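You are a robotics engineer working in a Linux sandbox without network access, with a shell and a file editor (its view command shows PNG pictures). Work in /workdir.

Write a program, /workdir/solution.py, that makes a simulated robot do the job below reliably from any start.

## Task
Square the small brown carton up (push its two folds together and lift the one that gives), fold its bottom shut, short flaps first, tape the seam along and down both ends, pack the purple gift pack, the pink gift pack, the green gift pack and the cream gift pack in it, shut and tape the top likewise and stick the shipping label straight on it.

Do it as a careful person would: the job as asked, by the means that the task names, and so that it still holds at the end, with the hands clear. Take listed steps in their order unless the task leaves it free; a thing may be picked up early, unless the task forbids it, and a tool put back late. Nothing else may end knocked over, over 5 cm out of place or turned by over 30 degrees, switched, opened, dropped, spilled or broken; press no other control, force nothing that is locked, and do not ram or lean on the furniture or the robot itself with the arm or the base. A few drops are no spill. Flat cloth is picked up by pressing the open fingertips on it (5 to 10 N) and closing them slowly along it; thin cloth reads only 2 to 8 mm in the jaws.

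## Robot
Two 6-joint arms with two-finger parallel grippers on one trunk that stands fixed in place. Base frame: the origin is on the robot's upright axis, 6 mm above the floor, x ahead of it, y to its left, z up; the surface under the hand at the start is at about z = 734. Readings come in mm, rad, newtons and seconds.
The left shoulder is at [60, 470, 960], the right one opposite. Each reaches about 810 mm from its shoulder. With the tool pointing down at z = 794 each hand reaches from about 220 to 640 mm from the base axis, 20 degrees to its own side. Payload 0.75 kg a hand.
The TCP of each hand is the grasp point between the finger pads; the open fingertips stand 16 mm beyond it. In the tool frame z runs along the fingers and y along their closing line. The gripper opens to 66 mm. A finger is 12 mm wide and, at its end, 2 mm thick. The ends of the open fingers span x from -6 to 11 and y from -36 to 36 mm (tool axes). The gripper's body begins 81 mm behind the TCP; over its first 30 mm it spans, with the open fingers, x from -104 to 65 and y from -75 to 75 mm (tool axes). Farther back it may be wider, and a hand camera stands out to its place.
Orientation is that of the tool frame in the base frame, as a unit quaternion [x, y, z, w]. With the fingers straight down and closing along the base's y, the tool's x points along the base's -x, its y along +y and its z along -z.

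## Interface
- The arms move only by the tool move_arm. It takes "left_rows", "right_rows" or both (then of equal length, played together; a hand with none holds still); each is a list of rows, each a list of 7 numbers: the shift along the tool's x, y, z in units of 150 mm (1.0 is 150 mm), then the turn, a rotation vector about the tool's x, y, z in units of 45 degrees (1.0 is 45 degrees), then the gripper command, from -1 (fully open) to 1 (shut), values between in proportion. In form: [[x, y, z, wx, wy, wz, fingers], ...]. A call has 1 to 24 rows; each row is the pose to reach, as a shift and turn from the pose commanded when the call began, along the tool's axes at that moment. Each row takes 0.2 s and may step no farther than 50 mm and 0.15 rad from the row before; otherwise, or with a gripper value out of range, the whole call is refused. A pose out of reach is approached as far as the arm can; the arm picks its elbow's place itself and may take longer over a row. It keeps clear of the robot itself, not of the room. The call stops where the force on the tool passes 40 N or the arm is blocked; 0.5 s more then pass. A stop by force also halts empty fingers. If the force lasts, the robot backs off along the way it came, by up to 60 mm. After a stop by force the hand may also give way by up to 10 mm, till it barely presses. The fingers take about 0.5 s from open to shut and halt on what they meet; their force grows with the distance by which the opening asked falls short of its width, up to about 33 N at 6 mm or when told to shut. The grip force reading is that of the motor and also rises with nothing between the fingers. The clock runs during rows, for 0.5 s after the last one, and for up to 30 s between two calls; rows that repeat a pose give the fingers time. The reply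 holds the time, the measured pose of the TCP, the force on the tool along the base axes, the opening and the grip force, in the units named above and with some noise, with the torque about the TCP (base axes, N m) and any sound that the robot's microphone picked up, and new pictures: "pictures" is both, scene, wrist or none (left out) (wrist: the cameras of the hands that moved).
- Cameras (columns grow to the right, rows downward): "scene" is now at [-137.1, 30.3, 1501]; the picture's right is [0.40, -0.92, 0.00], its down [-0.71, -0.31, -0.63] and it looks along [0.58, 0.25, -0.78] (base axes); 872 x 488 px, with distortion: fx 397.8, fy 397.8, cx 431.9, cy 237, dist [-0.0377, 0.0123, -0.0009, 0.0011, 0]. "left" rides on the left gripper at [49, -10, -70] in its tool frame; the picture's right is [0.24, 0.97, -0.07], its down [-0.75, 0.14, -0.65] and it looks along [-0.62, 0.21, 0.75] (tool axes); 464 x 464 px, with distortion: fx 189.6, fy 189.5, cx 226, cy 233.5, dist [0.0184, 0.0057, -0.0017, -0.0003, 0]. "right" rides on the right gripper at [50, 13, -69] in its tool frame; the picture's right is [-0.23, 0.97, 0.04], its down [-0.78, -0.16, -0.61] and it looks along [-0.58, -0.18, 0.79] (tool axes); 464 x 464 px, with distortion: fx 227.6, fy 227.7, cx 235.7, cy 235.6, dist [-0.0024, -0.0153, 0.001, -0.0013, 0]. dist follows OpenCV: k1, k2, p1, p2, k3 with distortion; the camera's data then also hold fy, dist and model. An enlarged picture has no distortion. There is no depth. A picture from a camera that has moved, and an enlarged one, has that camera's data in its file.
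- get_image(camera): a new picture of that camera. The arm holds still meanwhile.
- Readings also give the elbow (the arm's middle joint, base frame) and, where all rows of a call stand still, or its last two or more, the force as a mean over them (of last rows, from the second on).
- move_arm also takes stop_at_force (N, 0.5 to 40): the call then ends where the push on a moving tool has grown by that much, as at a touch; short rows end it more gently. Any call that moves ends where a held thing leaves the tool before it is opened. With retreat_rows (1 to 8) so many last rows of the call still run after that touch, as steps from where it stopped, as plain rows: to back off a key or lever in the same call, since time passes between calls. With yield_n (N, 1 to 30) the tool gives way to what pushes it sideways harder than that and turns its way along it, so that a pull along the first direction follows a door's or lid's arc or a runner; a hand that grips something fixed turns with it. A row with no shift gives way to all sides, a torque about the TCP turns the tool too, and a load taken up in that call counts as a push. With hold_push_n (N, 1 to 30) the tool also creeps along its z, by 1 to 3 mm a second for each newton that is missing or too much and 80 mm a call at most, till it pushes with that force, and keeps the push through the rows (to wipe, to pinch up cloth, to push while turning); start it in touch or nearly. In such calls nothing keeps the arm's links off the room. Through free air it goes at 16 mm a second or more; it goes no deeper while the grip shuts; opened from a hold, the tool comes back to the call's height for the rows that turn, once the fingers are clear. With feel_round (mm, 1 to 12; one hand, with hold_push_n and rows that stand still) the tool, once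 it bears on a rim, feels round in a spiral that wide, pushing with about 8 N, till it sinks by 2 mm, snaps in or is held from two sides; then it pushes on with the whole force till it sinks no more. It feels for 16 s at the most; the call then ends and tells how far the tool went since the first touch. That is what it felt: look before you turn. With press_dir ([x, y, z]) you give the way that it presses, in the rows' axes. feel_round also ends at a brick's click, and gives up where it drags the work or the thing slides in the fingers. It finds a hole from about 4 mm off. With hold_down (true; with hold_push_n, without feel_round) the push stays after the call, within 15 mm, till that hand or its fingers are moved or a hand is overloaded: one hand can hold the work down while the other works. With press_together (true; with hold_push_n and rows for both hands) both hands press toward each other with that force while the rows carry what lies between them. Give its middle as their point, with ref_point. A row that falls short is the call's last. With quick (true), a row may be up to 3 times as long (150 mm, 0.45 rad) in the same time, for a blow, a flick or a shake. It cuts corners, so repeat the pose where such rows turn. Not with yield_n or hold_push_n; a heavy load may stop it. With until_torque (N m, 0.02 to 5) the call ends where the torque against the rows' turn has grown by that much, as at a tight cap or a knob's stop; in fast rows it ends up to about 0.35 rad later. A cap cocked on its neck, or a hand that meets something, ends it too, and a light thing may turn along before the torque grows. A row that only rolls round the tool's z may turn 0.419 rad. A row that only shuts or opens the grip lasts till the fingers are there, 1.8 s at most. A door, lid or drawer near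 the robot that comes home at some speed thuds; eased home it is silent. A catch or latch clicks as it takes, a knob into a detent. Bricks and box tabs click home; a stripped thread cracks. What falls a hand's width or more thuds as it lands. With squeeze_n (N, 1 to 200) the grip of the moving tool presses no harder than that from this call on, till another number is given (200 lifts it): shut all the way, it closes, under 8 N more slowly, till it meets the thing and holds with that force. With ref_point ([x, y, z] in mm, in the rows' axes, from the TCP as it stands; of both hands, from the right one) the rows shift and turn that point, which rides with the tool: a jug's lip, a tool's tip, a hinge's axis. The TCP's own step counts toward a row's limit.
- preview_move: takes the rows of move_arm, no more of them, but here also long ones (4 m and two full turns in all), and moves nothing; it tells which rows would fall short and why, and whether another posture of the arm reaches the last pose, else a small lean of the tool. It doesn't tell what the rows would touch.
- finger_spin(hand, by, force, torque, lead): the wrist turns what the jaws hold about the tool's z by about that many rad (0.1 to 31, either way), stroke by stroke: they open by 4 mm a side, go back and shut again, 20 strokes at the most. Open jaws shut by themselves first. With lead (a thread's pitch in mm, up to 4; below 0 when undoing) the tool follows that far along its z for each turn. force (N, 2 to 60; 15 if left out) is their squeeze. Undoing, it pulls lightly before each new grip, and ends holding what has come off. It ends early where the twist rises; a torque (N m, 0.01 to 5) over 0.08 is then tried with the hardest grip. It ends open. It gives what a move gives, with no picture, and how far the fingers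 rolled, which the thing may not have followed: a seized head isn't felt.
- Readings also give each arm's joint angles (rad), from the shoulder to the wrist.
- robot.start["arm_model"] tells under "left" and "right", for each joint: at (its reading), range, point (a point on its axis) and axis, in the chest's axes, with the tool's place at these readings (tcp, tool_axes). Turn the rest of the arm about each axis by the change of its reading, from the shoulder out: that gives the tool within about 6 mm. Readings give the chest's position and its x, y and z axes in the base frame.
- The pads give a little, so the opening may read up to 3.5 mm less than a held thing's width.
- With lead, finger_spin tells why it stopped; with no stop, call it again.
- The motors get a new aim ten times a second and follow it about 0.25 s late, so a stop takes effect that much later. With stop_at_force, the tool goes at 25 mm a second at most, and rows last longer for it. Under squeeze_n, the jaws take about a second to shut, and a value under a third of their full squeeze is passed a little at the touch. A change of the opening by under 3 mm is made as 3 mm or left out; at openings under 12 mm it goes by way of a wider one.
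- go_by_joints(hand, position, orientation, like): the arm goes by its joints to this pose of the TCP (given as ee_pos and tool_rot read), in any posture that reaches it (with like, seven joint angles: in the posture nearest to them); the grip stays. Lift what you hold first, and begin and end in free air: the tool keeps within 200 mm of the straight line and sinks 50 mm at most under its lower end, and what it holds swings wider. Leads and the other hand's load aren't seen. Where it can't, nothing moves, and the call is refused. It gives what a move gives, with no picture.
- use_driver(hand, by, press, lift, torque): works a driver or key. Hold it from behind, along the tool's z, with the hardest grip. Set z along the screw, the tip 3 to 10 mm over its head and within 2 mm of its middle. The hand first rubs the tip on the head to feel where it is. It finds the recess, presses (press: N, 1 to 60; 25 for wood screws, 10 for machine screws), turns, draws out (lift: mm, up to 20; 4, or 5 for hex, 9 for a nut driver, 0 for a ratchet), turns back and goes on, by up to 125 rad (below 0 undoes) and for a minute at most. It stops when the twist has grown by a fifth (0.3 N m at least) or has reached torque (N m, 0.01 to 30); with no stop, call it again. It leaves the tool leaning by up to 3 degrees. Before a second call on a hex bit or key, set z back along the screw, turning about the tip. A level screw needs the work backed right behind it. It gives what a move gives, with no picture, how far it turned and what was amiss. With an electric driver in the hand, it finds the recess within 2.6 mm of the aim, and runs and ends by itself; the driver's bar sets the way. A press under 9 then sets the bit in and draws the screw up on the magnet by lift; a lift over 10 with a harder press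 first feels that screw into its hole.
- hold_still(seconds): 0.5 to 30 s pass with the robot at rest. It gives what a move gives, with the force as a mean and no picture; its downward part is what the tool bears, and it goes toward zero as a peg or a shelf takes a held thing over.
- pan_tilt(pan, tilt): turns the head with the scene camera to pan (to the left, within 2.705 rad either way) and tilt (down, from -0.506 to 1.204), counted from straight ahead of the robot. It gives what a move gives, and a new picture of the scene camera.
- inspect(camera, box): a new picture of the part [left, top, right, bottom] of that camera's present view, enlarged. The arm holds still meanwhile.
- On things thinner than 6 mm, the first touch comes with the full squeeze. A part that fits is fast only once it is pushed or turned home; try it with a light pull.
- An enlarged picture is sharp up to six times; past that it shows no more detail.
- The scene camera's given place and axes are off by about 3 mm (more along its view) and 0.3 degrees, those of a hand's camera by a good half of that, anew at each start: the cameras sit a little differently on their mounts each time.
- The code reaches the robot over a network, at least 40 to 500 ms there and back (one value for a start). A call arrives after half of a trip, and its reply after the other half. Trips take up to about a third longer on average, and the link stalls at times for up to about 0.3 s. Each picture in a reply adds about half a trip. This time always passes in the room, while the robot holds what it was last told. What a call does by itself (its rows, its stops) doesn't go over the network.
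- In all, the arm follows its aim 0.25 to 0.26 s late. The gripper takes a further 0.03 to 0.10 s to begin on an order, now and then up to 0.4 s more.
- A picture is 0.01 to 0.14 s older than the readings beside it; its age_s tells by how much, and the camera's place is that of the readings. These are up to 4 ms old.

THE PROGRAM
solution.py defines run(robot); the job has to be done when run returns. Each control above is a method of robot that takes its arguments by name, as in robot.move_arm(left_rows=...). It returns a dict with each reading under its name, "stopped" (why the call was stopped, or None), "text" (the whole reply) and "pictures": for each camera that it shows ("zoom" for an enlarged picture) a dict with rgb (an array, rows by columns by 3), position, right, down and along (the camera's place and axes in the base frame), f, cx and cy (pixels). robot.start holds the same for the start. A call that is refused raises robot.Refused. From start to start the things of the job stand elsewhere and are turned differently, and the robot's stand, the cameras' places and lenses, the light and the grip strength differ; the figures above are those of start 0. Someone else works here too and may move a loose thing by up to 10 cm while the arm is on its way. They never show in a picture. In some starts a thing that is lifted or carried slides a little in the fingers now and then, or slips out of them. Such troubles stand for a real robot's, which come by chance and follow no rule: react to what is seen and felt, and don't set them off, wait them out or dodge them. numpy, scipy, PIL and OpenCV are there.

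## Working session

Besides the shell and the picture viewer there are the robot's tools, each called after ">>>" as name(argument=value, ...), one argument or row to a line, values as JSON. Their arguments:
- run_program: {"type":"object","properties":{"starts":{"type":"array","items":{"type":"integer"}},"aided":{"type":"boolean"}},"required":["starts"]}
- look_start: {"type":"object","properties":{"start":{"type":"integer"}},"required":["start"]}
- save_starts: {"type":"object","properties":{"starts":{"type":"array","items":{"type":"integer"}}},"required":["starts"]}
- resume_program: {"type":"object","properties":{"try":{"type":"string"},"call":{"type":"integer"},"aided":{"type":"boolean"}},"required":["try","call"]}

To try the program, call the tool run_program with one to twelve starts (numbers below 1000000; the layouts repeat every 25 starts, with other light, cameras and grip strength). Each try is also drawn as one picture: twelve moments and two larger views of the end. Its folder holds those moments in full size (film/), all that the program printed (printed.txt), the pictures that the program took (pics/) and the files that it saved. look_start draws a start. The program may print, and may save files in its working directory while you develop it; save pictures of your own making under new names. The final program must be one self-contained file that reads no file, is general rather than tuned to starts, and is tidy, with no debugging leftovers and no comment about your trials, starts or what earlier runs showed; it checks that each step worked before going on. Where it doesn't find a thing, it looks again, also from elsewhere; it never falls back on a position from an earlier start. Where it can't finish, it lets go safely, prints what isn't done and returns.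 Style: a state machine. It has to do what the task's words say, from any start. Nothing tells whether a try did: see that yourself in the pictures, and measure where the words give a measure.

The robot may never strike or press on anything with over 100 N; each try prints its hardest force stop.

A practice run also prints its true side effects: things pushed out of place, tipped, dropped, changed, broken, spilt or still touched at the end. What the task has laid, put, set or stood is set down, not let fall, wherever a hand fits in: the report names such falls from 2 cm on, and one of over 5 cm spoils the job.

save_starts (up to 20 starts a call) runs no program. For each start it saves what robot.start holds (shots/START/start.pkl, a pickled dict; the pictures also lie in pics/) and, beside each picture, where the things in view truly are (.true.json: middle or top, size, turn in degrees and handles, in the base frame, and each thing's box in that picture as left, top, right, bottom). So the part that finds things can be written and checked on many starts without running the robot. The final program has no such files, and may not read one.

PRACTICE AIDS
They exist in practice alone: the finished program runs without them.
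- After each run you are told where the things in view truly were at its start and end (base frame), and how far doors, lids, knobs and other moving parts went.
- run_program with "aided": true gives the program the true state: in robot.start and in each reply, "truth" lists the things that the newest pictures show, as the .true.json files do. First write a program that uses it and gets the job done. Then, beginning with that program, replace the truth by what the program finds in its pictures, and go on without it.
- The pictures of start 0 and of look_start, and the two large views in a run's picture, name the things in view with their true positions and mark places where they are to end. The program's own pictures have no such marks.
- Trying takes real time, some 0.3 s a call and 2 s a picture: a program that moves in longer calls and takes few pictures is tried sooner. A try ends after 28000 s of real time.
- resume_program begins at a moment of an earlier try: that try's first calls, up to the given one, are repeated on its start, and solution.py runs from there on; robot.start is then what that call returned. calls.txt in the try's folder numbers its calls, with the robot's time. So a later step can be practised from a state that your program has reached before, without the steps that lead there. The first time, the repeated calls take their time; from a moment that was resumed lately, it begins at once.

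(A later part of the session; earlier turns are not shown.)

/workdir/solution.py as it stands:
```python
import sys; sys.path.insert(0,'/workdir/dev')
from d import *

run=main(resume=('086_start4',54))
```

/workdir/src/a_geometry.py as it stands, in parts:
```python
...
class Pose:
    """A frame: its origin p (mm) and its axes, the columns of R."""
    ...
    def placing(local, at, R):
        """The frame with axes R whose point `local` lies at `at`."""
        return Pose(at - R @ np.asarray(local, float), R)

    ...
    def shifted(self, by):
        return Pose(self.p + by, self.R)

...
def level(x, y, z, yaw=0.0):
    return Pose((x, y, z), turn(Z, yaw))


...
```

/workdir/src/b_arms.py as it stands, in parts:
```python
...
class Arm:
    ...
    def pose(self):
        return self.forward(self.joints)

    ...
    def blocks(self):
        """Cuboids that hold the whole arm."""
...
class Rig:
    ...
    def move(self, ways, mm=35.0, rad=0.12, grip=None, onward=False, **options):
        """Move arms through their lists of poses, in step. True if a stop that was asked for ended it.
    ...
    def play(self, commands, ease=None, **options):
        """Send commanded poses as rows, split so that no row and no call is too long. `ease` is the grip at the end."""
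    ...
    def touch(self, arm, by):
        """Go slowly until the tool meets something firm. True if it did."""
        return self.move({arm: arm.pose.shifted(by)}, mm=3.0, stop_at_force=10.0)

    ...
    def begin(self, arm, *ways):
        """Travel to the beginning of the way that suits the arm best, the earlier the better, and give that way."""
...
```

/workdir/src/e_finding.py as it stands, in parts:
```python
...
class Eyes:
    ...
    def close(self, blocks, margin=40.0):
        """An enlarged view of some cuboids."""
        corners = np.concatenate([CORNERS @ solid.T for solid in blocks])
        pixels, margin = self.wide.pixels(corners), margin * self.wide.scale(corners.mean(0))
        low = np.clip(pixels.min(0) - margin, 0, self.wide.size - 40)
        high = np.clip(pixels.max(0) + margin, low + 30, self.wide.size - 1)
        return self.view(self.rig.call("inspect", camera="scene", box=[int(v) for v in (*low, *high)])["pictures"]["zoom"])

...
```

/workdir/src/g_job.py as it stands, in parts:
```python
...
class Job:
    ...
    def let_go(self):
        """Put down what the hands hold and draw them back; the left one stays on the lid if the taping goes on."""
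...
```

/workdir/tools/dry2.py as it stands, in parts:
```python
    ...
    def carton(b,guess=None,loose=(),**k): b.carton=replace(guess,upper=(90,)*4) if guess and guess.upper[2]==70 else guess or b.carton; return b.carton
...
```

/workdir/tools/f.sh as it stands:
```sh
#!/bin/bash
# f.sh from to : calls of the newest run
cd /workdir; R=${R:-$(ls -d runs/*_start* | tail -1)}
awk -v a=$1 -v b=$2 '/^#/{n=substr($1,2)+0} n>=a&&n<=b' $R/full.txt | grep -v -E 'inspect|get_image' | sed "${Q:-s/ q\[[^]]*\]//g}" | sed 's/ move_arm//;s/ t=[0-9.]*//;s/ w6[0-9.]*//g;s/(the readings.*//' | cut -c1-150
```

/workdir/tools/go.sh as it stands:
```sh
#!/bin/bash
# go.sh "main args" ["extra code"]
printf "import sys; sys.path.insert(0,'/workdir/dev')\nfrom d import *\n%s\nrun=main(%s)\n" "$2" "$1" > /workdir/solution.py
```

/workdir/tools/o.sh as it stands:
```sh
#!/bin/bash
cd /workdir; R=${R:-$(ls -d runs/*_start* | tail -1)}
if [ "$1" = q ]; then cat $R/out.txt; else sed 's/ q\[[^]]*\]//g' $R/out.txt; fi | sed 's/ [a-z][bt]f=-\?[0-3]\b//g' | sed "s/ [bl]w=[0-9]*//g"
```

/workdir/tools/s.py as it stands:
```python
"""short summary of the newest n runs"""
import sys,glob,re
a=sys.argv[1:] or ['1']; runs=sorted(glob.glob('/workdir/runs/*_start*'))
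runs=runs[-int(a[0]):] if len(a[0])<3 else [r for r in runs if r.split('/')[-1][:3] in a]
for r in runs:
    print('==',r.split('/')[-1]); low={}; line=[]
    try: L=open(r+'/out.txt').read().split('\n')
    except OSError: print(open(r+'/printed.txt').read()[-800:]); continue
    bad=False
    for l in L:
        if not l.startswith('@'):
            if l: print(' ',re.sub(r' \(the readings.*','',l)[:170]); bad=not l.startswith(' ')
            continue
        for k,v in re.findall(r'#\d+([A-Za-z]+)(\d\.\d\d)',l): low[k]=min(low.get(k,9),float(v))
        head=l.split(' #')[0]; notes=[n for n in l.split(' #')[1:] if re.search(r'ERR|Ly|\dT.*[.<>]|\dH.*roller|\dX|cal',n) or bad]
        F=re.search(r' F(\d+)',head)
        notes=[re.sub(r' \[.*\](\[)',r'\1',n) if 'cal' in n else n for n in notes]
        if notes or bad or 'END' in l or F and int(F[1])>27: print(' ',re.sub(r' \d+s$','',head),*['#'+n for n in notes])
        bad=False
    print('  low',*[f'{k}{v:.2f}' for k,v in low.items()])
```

>>> resume_program(
  try="086_start4",
  call=54,
  aided=true,
)

```text
start 4: the program ran to its end; ended at 246 s after 108 calls; force stops 0; side effects: none; picture: runs/087_start4/film.png
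truly, at the start (base frame, mm): small brown carton middle [349.0, 58.0, 746.0], turned -74.0 degrees; purple gift pack middle [294.0, 342.0, 760.0], turned -81.0 degrees; small brown carton inside top [306.0, 46.0, 833.0], turned -74.0 degrees; pink gift pack middle [384.0, 307.0, 760.0], turned -93.0 degrees; green gift pack middle [513.0, 172.0, 760.0], turned -79.0 degrees; cream gift pack middle [592.0, 333.0, 760.0], turned -57.0 degrees; shipping label middle [596.0, -272.0, 819.0], turned -73.0 degrees; small brown carton front bottom flap middle [259.0, 32.0, 746.0], turned to 0.0 degrees (shut 90.0, open 0.0); small brown carton left bottom flap middle [253.0, 67.0, 753.0], turned to 0.0 degrees (shut 90.0, open 0.0); small brown carton back bottom flap middle [306.0, -131.0, 756.0], turned to 0.0 degrees (shut 90.0, open 0.0); small brown carton left wall middle [339.0, 92.0, 753.0], turned to 2.0 degrees (shut 90.0, open 0.0); small brown carton back wall middle [396.0, -105.0, 756.0], turned to 178.0 degrees (shut 90.0, open 0.0); small brown carton front top flap middle [439.0, 84.0, 746.0], turned to 0.0 degrees (shut 90.0, open 0.0); small brown carton left top flap middle [425.0, 117.0, 753.0], turned to 0.0 degrees (shut 90.0, open 0.0); small brown carton back top flap middle [486.0, -79.0, 756.0], turned to 0.0 degrees (shut 90.0, open 0.0); red tape gun middle [354.0, -353.0, 773.0], turned 61.0 degrees
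truly, at the end (base frame, mm): small brown carton middle [403.0, 34.0, 762.0], turned -62.0 degrees; purple gift pack middle [294.0, 342.0, 760.0], turned -81.0 degrees; small brown carton inside top [357.0, 7.0, 843.0], turned -62.0 degrees; pink gift pack middle [384.0, 307.0, 760.0], turned -93.0 degrees; green gift pack middle [523.0, 177.0, 760.0], turned -78.0 degrees; cream gift pack middle [592.0, 333.0, 760.0], turned -57.0 degrees; shipping label middle [596.0, -272.0, 819.0], turned -73.0 degrees; red tape gun middle [349.0, -365.0, 773.0], turned 52.0 degrees; white liner pad middle [401.0, -710.0, 758.0], turned -90.0 degrees
truly, parts that move: small brown carton front bottom flap turns from 90 (shut) to 0 (open) degrees: 0 at the start, 0 to 1.4 on the way, 1.4 at the end; small brown carton left bottom flap turns from 90 (shut) to 0 (open) degrees: 0 at the start, -1.2 to 0 on the way, -1 at the end; small brown carton back bottom flap turns from 90 (shut) to 0 (open) degrees: 0 at the start, -1.2 to 0 on the way, -0.9 at the end; small brown carton left wall turns from 90 (shut) to 0 (open) degrees: 2 at the start, 2 to 2 on the way, 2 at the end; small brown carton back wall turns from 90 (shut) to 0 (open) degrees: 178 at the start, 178 to 178 on the way, 178 at the end; small brown carton front top flap turns from 90 (shut) to 0 (open) degrees: 0 at the start, 0 to 1.9 on the way, 1.7 at the end; small brown carton left top flap turns from 90 (shut) to 0 (open) degrees: 0 at the start, -1.5 to 0 on the way, -1.3 at the end; small brown carton back top flap turns from 90 (shut) to 0 (open) degrees: 0 at the start, -0.5 to 0.2 on the way, -0.5 at the end
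```

```bash
cd /workdir && python3 tools/s.py 1
```

```text
== 087_start4
     #80 L212 !! stopped in row 1 (right hand): the arm was blocked
  open_carton: stopped in row 1 (right hand): the arm was blocked
  @54 open_carton F31 #55f0.40 #60S0.58[-1,2,-1]
  check_opened: the carton has not opened
  @86 check_opened F5 #87Ly0.71 th2[-1,2,-1]
     #120 L212 !! stopped in row 1 (right hand): the arm was blocked
  open_carton: stopped in row 1 (right hand): the arm was blocked
  @89 open_carton F33 #90f0.37 #95S0.67[-2,2,-1]
  check_opened: the carton has not opened
  @126 check_opened F6 #127Ly0.43 th3[2,1,-18]
  open_carton: a fingertip did not come down on the bench
  @129 open_carton F10 #130f0.36 #135S0.39[2,1,-18]
  check_opened: the carton has not opened
  @144 check_opened F6 #145Ly0.48 th4[2,0,-17]
  open_carton: a fingertip did not come down on the bench
  @147 open_carton F32 #148f0.36 #153S0.41[2,0,-17]
  @162 END ['square the carton up']
  low f0.36 S0.39 Ly0.43
```

```bash
cd /workdir && tools/f.sh 68 80 | grep -v '!!'| sed 's/ w0.0//g'; tools/f.sh 104 120 | grep -v '!!' | sed 's/ w0.0//g'; ls runs | sed -n 28,40p | tr '\n' ' '; for r in 033 034 035 036; do cat runs/$r*/out.txt | cut -c1-170 | head -14; done
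```

```text
#68 L201 r p[376,-196,771] F[0,-13,-4]
#69 L206 l p[331,222,761] F[-3,10,15] r p[377,-196,772] F[0,-16,-5]
#70 L206 l p[331,222,761] F[-3,12,16] r p[377,-196,772] F[2,-18,-4]
#71 L206 l p[331,222,761] F[-4,15,14] r p[378,-195,773] F[1,-20,-3]
#72 L212 l p[330,221,762] F[1,6,2] r p[392,-194,792] F[1,-6,-4]
#73 L212 l p[330,221,762] F[-1,7,3] r p[391,-192,813] F[0,-7,-4]
#74 L212 l p[330,221,761] F[-1,7,6] r p[395,-187,833] F[2,-13,-2]
#75 L212 l p[330,222,761] F[-1,7,10] r p[397,-181,857] F[2,-20,-1]
#76 L212 l p[330,222,761] F[-1,9,12] r p[398,-175,877] F[3,-26,2]
#77 L212 l p[330,222,761] F[-2,7,10] r p[405,-169,893] F[3,-29,5]
#78 L212 l p[330,223,761] F[-4,13,20] r p[414,-160,915] F[4,-28,6]
#79 L212 l p[330,224,761] F[-5,8,9] r p[423,-149,935] F[6,-30,7]
#80 L212 l p[330,224,761] F[-2,3,8] r p[424,-148,937] F[2,1,1]
#104 L199 r p[453,-203,765] F[-2,-12,1]
#105 L199 r p[454,-202,766] F[-2,-15,2]
#106 L201 r p[450,-202,772] F[4,-14,-5]
#107 L206 l p[319,198,761] F[-5,11,15] r p[450,-202,775] F[5,-15,-3]
#108 L206 l p[319,198,761] F[-7,14,10] r p[451,-201,776] F[3,-16,-4]
#109 L206 l p[319,198,761] F[-8,19,15] r p[451,-201,777] F[5,-18,-4]
#110 L206 l p[319,198,761] F[-9,21,11] r p[451,-201,778] F[6,-19,-2]
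#111 L206 l p[319,198,761] F[-10,26,16] r p[453,-201,778] F[6,-21,-3]
#112 L212 l p[320,197,761] F[-6,17,25] r p[455,-201,794] F[8,1,-3]
#113 L212 l p[320,197,761] F[-4,10,20] r p[453,-199,815] F[1,-5,-4]
#114 L212 l p[320,197,761] F[-3,9,18] r p[454,-194,836] F[3,-11,-2]
#115 L212 l p[320,198,761] F[-3,9,18] r p[455,-189,856] F[4,-14,-1]
#116 L212 l p[320,198,761] F[-3,8,17] r p[457,-185,871] F[6,-21,2]
#117 L212 l p[320,198,761] F[-2,8,16] r p[457,-174,900] F[6,-21,3]
#118 L212 l p[320,198,761] F[-5,9,16] r p[460,-167,916] F[3,-25,6]
#119 L212 l p[319,199,761] F[-8,12,20] r p[465,-159,930] F[5,-26,6]
#120 L212 l p[318,200,761] F[0,2,6] r p[471,-153,937] F[4,2,1]
028_start1 029_start1 030_start1 030_start4 031_start1 032_start1 033_start1 034_start1 035_start1 036_start1 037_start1 038_start1 039_start1 (35, 'pad', 17, 2) zl 733.0 hl -0.2 hr -0.3 P3:2/t2 P6:2/t2 P10:2/t2 P14:2/t2 P19:2/t2 P21:2/t2 P25:2/t2 P29:2/t2
(35, 'pad', 10, 7) zl 732.9 hl 0.0 hr 6.2 P4:2/t1 P7:2/t1 P10:2/t1 P13:2/t2 P17:6/t0
(25, 'pad', 17, 2) zl 733.8 hl -0.3 hr -0.4 P1:2/t1 P3:2/t2 P10:2/t2 P14:2/t2 P16:2/t2 P19:2/t2 P23:2/t2 P25:2/t2 P28:7/t0
(45, 'pad', 10, 3) zl 749.3 hl -0.4 hr 0.9 P0:2/t0 P2:2/t0 P2:2/t0 P2:2/t0 P3:2/t0 P3:2/t0 P3:2/t0 P3:2/t0 P4:2/t0 P3:2/t0
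(35, 'back', 8, 3) zl 739.8 hl 0.9 hr 0.9 P1:2/t0 P2:2/t0 P2:2/t0 P3:2/t0 P3:2/t0 P4:2/t0 P3:2/t0 P3:2/t0 P4:2/t0 P4:2/t0
(35, 'back', 14, 3) zl 734.4 hl 1.2 hr 1.1 P1:2/t1 P2:2/t1 P2:2/t1 P1:2/t1 P2:2/t1 P2:2/t1 P3:2/t0 P3:2/t0 P4:2/t0 P4:2/t0
(35, 'back', 30, 8) zl 734.3 hl 0.4 hr 4.9 P3:2/t2 P6:2/t2 P11:2/t2 P15:2/t2 P19:7/t1
736.1619820196088 734.524600815647
h 7.526365913920699
#23  l p[372,178,751] e[3,4,5] F[-4,9,6] w0.0 q[35,33,110,34,33,-2] | r p[322,-154,791] e[0,-2,2] F[-3,-4,1] w65.9 q[46,23,116,17,29,42]
#24 TRUTH [ [378,47,737] yaw -98.0 tilt 0] bbf=0 btf=0 bw=178 fbf=0 ftf=0 lbf=0 ltf=0 lw=2 rbf=-0
#25  l p[372,191,750] e[-4,-9,-2] F[2,-7,3] w0.0 q[33,32,112,37,32,-7] | r p[321,-155,841] e[-2,-5,-13] F[0,-1,-4] w65.9 q[46,16,115,13,37,46]
#26 TRUTH [ [378,45,737] yaw -98.0 tilt 0] bbf=0 btf=0 bw=178 fbf=0 ftf=0 lbf=0 ltf=0 lw=2 rbf=-0
#27  l p[372,199,750] e[4,-8,12] F[2,-5,5] w0.0 q[29,33,115,50,33,-23] | r p[343,-17,931] e[-1,-3,1] F[-4,-5,0] w65.9 q[50,18,105,60,26,11]
#28 TRUTH [ [378,45,737] yaw -98.0 tilt 0] bbf=0 btf=0 bw=178 fbf=0 ftf=0 lbf=0 ltf=0 lw=2 rbf=-0
#29  l p[372,199,750] e[4,-8,12] F[1,-5,6] w0.0 q[29,33,115,51,33,-23] | r p[314,-145,874] e[2,1,5] F[0,0,3] w65.9 q[46,16,147,163,53,-92]
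#30 TRUTH [ [378,45,737] yaw -98.0 tilt 0] bbf=0 btf=0 bw=178 fbf=0 ftf=0 lbf=0 ltf=0 lw=2 rbf=-0
#32  r p[313,-146,874] e[1,1,5] F[2,0,4] w0.0 q[46,16,147,164,54,-93]
#33 TRUTH [ [378,45,737] yaw -98.0 tilt 0] bbf=0 btf=0 bw=178 fbf=0 ftf=0 lbf=0 ltf=0 lw=2 rbf=-0
#34  r p[340,-178,968] e[-3,-2,2] F[-4,-2,1] w0.0 q[23,2,136,100,54,45]
#35 TRUTH [ [378,45,737] yaw -98.0 tilt 0] bbf=0 btf=0 bw=178 fbf=0 ftf=0 lbf=0 ltf=0 lw=2
(22, 8) z 736.2 734.4 hl -0.3 hr 2.0 P9:2/t1 P12:2/t1 P15:2/t1 P21:2/t1 P24:4/t1
(16, 16) z 736.0 734.9 hl -0.2 hr 2.4 P9:2/t1 P12:2/t1 P16:2/t1 P20:5/t0
(18, 12) z 735.9 734.9 hl 0.1 hr 0.9 P7:2/t1 P12:2/t1 P17:2/t1 P20:2/t1 P23:5/t1
#61  l p[387,206,751] e[4,11,4] F[-6,20,12] w0.0 q[31,33,109,29,35,-1] | r p[327,-205,811] e[-1,-20,-18] F[-8,-29,4] w0.0 q[32,16,134,78,26,-30]
#62 TRUTH [ [389,76,739] yaw -99.0 tilt 1] bbf=0 btf=0 bw=157 fbf=-0 ftf=1 lbf=0 ltf=-0 lw=23 rbf=-0
#63   !! ['stopped in row 4 (right hand): the force on the tool passed its limit at 45 N (the readings are from after the stop); the commanded pose is now the measured on
#63  l p[387,206,751] e[0,0,0] F[-2,0,4] w0.0 q[31,33,110,30,34,-2] | r p[335,-191,840] e[0,0,0] F[0,-2,1] w0.0 q[32,12,132,74,27,-25]
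#64 TRUTH [ [390,76,744] yaw -99.0 tilt 2] bbf=0 bw=150 fbf=0 lbf=0 ltf=-0 lw=30 rbf=-0 rtf=0 rw=30
#67 TRUTH [ [393,80,737] yaw -100.0 tilt 0] bbf=0 btf=0 bw=165 fbf=0 ftf=1 lbf=0 lw=15 rbf=-0
#69   !! ['stopped in row 9 (right hand): the force on the tool passed its limit at 50 N (the readings are from after the stop); the commanded pose is now the measured on
#70  r p[319,-263,793] e[0,0,0] F[0,1,1] w0.0 q[12,49,150,132,92,-107]
#71 TRUTH [ [393,80,737] yaw -100.0 tilt 0] bbf=0 btf=0 bw=165 fbf=0 ftf=1 lbf=0 lw=15 rbf=-0
#72  r p[334,-271,950] e[-3,2,-2] F[-5,1,2] w0.0 q[3,3,140,84,70,40]
#73 TRUTH [ [393,80,737] yaw -100.0 tilt 0] bbf=0 btf=0 bw=165 fbf=0 lbf=0 ltf=0 lw=15 rbf=-0
(17, 16) z 736.0 735.1 hl -0.2 hr 2.2 P6:2/t1 P11:2/t1 P15:2/t1 P18:2/t1 P23:6/t0
10 2 167 | 17 -8 164 | 25 -5 161 | 33 -16 158 | 41 -30 155 | #25   !! ['stopped in row 1 (right hand): the force on the tool passed its limit at 51 N (the readings are fr
49 -1 152 | #26   !! ['stopped in row 1 (right hand): the force on the tool passed its limit at 47 N (the readings are from after the stop); the commanded pose is now the
56 -2 149 | #27 TRUTH [ [388,71,738] yaw -98.0 tilt 0] bbf=0 btf=0 bw=129 fbf=0 lbf=0 ltf=0 lw=51 rbf=-0 rw=51
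#28   !! ['stopped in row 4 (right hand): the force on the tool passed its limit at 43 N (the readings are from after the stop); the commanded pose is now the measured on
#28  l p[384,203,751] e[0,0,0] F[0,-1,3] w0.0 q[32,32,110,29,33,0] | r p[336,-139,880] e[0,0,0] F[3,2,-3] w0.0 q[46,14,109,13,43,47]
#29 TRUTH [ [390,72,741] yaw -98.0 tilt 2] bbf=0 bw=124 fbf=0 lbf=0 ltf=0 lw=56 rbf=-0 rtf=-0 rw=56
#32 TRUTH [ [387,72,737] yaw -99.0 tilt 0] bbf=0 btf=0 bw=167 fbf=0 lbf=0 ltf=0 lw=13 rbf=-0
```

```bash
cd /workdir && cat > dev/e1.py <<'E'
from d import *
def trial(job,ll,hl,lr,hr,lift):
    rig,b,L,R=job.rig,job.bench,job.left,job.right; tap=rig.robot; tap.pics=False
    def truth():
        job.eyes.close(b.carton.blocks()); T=tap.new; w=[t['now'] if 'back' not in n else 180-t['now'] for n,t in T.items() if n.endswith('wall') and 'now' in t]
        return T['small brown carton'],w[0]
    t,th0=truth(); base=level(*t['centre'][:2],b.table,t['yaw']+90).shifted((-1,2,0)); u=base.R[:,1]
    A,C=base@(-20,128,0),base@(-20,-298,0)
    tip=lambda s,at,lean:Pose.placing((2,-2*s,16),at,aim(-Z*cos(lean)-s*u*sin(lean),y=u))
    PL=lambda h,d=0:tip(1,A+Z*h-u*d,ll); PR=lambda h,d=0:tip(-1,C+Z*h+u*d,lr)
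    zl=lambda:(L.pose@(2,-2,16))[2]-b.table; zr=lambda:(R.pose@(2,2,16))[2]-b.table
    if L.pose.p[2]>1000: rig.begin(L,[PL(60),PL(0)]); rig.begin(R,[PR(60),PR(0)])
    rig.move({L:[PL(50),PL(14)],R:[PR(50),PR(14)]},mm=12,grip=SHUT)
    rig.touch(L,-35*Z); rig.touch(R,-35*Z); fl,fr=zl(),zr()
    if hl is None: rig.play({L:[L.command.shifted(-4*Z)]})
    else: rig.move({L:[PL(fl+hl),PL(fl+hl,8)]},mm=3)
    rig.move({R:[PR(fr+hr),PR(fr+hr,16 if hl is None else 8)]},mm=4)
    P=lambda:(L.force-R.force)@u/2
    for k in range(14):
        if P()<8: rig.play({R:[R.command.shifted(3*u)],**({} if hl is None else {L:[L.command.shifted(-3*u)]})})
    o=[f'f{fl:.0f},{fr:.0f} h{zl()-fl:.1f},{zr()-fr:.1f} th{th0:.1f}']
    if lift: rig.play({R:[R.command.shifted((Z+.3*u)*lift*k) for k in(.3,.6,.85,1)]})
    for k in range(12):
        t,th=truth(); o.append(f"{L.force@u:.0f}/{-R.force@u:.0f}z{zr()-fr:.0f}"+(f':{th:.1f}' if th>th0+.15 else ''))
        if th>3.5 or max(np.linalg.norm(L.force),np.linalg.norm(R.force))>33: break
        aside=L.force-(L.force@u)*u-(10 if hl is None else 0)*Z
        rig.play({L:[L.command.shifted(.3*aside-2.5*u)],R:[R.command.shifted(2.5*u+Z*.7)]})
    print((ll,hl,lr,hr,lift),o[0],f'k{k}',*o[1:][-4:])
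    rig.move({R:PR(zr(),-3),L:PL(zl(),-2)},mm=3); rig.move({L:PL(50),R:PR(50,-3)},mm=15)
def hook(P):
    def f(job):
        for p in P:
            try: trial(job,*p)
            except Trouble as e: print(p,e); job.let_go()
        job.state=None
    return f
E
tools/go.sh "resume=('086_start1',54),hook=hook([(16.5,None,16.5,2.5,26),(30,None,16.5,2.5,26),(30,None,30,9,14),(30,None,8,6,14),(30,4,30,9,14),(30,None,30,3,14),(16.5,None,25,9,14),(30,None,25,7,0),(16.5,None,16.5,2.5,26)])" "from e1 import hook"
```

```text
(no output)
```

>>> resume_program(
  try="086_start1",
  call=54,
  aided=true,
)

```text
start 1: the program ran to its end; ended at 100 s after 1 calls; force stops 0; side effects: none; picture: runs/088_start1/film.png
truly, at the start (base frame, mm): small brown carton middle [378.0, 60.0, 737.0], turned -99.0 degrees; purple gift pack middle [364.0, 347.0, 752.0], turned -127.0 degrees; small brown carton inside top [334.0, 67.0, 824.0], turned -99.0 degrees; pink gift pack middle [479.0, 327.0, 752.0], turned -82.0 degrees; green gift pack middle [597.0, 325.0, 752.0], turned -115.0 degrees; cream gift pack middle [710.0, 328.0, 752.0], turned -96.0 degrees; shipping label middle [672.0, -265.0, 811.0], turned -93.0 degrees; small brown carton back wall middle [352.0, -108.0, 747.0], turned to 178.0 degrees (shut 90.0, open 0.0); small brown carton back bottom flap middle [260.0, -94.0, 747.0], turned to 0.0 degrees (shut 90.0, open 0.0); small brown carton back top flap middle [445.0, -122.0, 747.0], turned to 0.0 degrees (shut 90.0, open 0.0); small brown carton left wall middle [383.0, 95.0, 744.0], turned to 2.0 degrees (shut 90.0, open 0.0); small brown carton front bottom flap middle [285.0, 74.0, 737.0], turned to 0.0 degrees (shut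 90.0, open 0.0); small brown carton front top flap middle [471.0, 46.0, 737.0], turned to 0.0 degrees (shut 90.0, open 0.0); small brown carton left bottom flap middle [294.0, 108.0, 744.0], turned to 0.0 degrees (shut 90.0, open 0.0); small brown carton left top flap middle [472.0, 81.0, 744.0], turned to 0.0 degrees (shut 90.0, open 0.0); red tape gun middle [443.0, -438.0, 765.0], turned 4.0 degrees
truly, at the end (base frame, mm): small brown carton middle [383.0, 85.0, 737.0], turned -91.0 degrees; purple gift pack middle [364.0, 347.0, 752.0], turned -127.0 degrees; small brown carton inside top [338.0, 86.0, 824.0], turned -91.0 degrees; pink gift pack middle [479.0, 327.0, 752.0], turned -82.0 degrees; green gift pack middle [597.0, 325.0, 752.0], turned -115.0 degrees; cream gift pack middle [710.0, 328.0, 752.0], turned -96.0 degrees; shipping label middle [672.0, -265.0, 811.0], turned -93.0 degrees; red tape gun middle [443.0, -438.0, 765.0], turned 4.0 degrees
truly, parts that move: small brown carton back wall turns from 90 (shut) to 0 (open) degrees: 178 at the start, 178 to 178 on the way, 178 at the end; small brown carton back bottom flap turns from 90 (shut) to 0 (open) degrees: 0 at the start, 0 to 0 on the way, 0 at the end; small brown carton back top flap turns from 90 (shut) to 0 (open) degrees: 0 at the start, 0 to 0 on the way, 0 at the end; small brown carton left wall turns from 90 (shut) to 0 (open) degrees: 2 at the start, 2 to 2 on the way, 2 at the end; small brown carton front bottom flap turns from 90 (shut) to 0 (open) degrees: 0 at the start, 0 to 0.1 on the way, 0.1 at the end; small brown carton front top flap turns from 90 (shut) to 0 (open) degrees: 0 at the start, 0 to 0 on the way, 0 at the end; small brown carton left bottom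 flap turns from 90 (shut) to 0 (open) degrees: 0 at the start, 0 to 0 on the way, 0 at the end; small brown carton left top flap turns from 90 (shut) to 0 (open) degrees: 0 at the start, 0 to 0 on the way, 0 at the end
```

```bash
cd /workdir && tools/o.sh
```

```text
Traceback (most recent call last):
  File "/workdir/dev/d.py", line 68, in run
    if hook: hook(job)
             ~~~~^^^^^
  File "/workdir/dev/e1.py", line 33, in f
    try: trial(job,*p)
         ~~~~~^^^^^^^^
  File "/workdir/dev/e1.py", line 7, in trial
    t,th0=truth(); base=level(*t['centre'][:2],b.table,t['yaw']+90).shifted((-1,2,0)); u=base.R[:,1]
          ~~~~~^^
  File "/workdir/dev/e1.py", line 6, in truth
    return T['small brown carton'],w[0]
                                   ~^^^
IndexError: list index out of range
```

```bash
cd /workdir && wc -l src/*.py && cat dev/e1.py && cat solution.py && cat tools/go.sh
```

```text
  168 src/a_geometry.py
  283 src/b_arms.py
  186 src/c_vision.py
  115 src/d_things.py
  218 src/e_finding.py
  105 src/f_bench.py
  741 src/g_job.py
 1816 total
from d import *
def trial(job,ll,hl,lr,hr,lift):
    rig,b,L,R=job.rig,job.bench,job.left,job.right; tap=rig.robot; tap.pics=False
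    def truth():
        job.eyes.close(b.carton.blocks()); T=tap.new; w=[t['now'] if 'back' not in n else 180-t['now'] for n,t in T.items() if n.endswith('wall') and 'now' in t]
        return T['small brown carton'],w[0]
    t,th0=truth(); base=level(*t['centre'][:2],b.table,t['yaw']+90).shifted((-1,2,0)); u=base.R[:,1]
    A,C=base@(-20,128,0),base@(-20,-298,0)
    tip=lambda s,at,lean:Pose.placing((2,-2*s,16),at,aim(-Z*cos(lean)-s*u*sin(lean),y=u))
    PL=lambda h,d=0:tip(1,A+Z*h-u*d,ll); PR=lambda h,d=0:tip(-1,C+Z*h+u*d,lr)
    zl=lambda:(L.pose@(2,-2,16))[2]-b.table; zr=lambda:(R.pose@(2,2,16))[2]-b.table
    if L.pose.p[2]>1000: rig.begin(L,[PL(60),PL(0)]); rig.begin(R,[PR(60),PR(0)])
    rig.move({L:[PL(50),PL(14)],R:[PR(50),PR(14)]},mm=12,grip=SHUT)
    rig.touch(L,-35*Z); rig.touch(R,-35*Z); fl,fr=zl(),zr()
    if hl is None: rig.play({L:[L.command.shifted(-4*Z)]})
    else: rig.move({L:[PL(fl+hl),PL(fl+hl,8)]},mm=3)
    rig.move({R:[PR(fr+hr),PR(fr+hr,16 if hl is None else 8)]},mm=4)
    P=lambda:(L.force-R.force)@u/2
    for k in range(14):
        if P()<8: rig.play({R:[R.command.shifted(3*u)],**({} if hl is None else {L:[L.command.shifted(-3*u)]})})
    o=[f'f{fl:.0f},{fr:.0f} h{zl()-fl:.1f},{zr()-fr:.1f} th{th0:.1f}']
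    if lift: rig.play({R:[R.command.shifted((Z+.3*u)*lift*k) for k in(.3,.6,.85,1)]})
    for k in range(12):
        t,th=truth(); o.append(f"{L.force@u:.0f}/{-R.force@u:.0f}z{zr()-fr:.0f}"+(f':{th:.1f}' if th>th0+.15 else ''))
        if th>3.5 or max(np.linalg.norm(L.force),np.linalg.norm(R.force))>33: break
        aside=L.force-(L.force@u)*u-(10 if hl is None else 0)*Z
        rig.play({L:[L.command.shifted(.3*aside-2.5*u)],R:[R.command.shifted(2.5*u+Z*.7)]})
    print((ll,hl,lr,hr,lift),o[0],f'k{k}',*o[1:][-4:])
    rig.move({R:PR(zr(),-3),L:PL(zl(),-2)},mm=3); rig.move({L:PL(50),R:PR(50,-3)},mm=15)
def hook(P):
    def f(job):
        for p in P:
            try: trial(job,*p)
            except Trouble as e: print(p,e); job.let_go()
        job.state=None
    return f
import sys; sys.path.insert(0,'/workdir/dev')
from d import *
from e1 import hook
run=main(resume=('086_start1',54),hook=hook([(16.5,None,16.5,2.5,26),(30,None,16.5,2.5,26),(30,None,30,9,14),(30,None,8,6,14),(30,4,30,9,14),(30,None,30,3,14),(16.5,None,25,9,14),(30,None,25,7,0),(16.5,None,16.5,2.5,26)]))
#!/bin/bash
# go.sh "main args" ["extra code"]
printf "import sys; sys.path.insert(0,'/workdir/dev')\nfrom d import *\n%s\nrun=main(%s)\n" "$2" "$1" > /workdir/solution.py
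```

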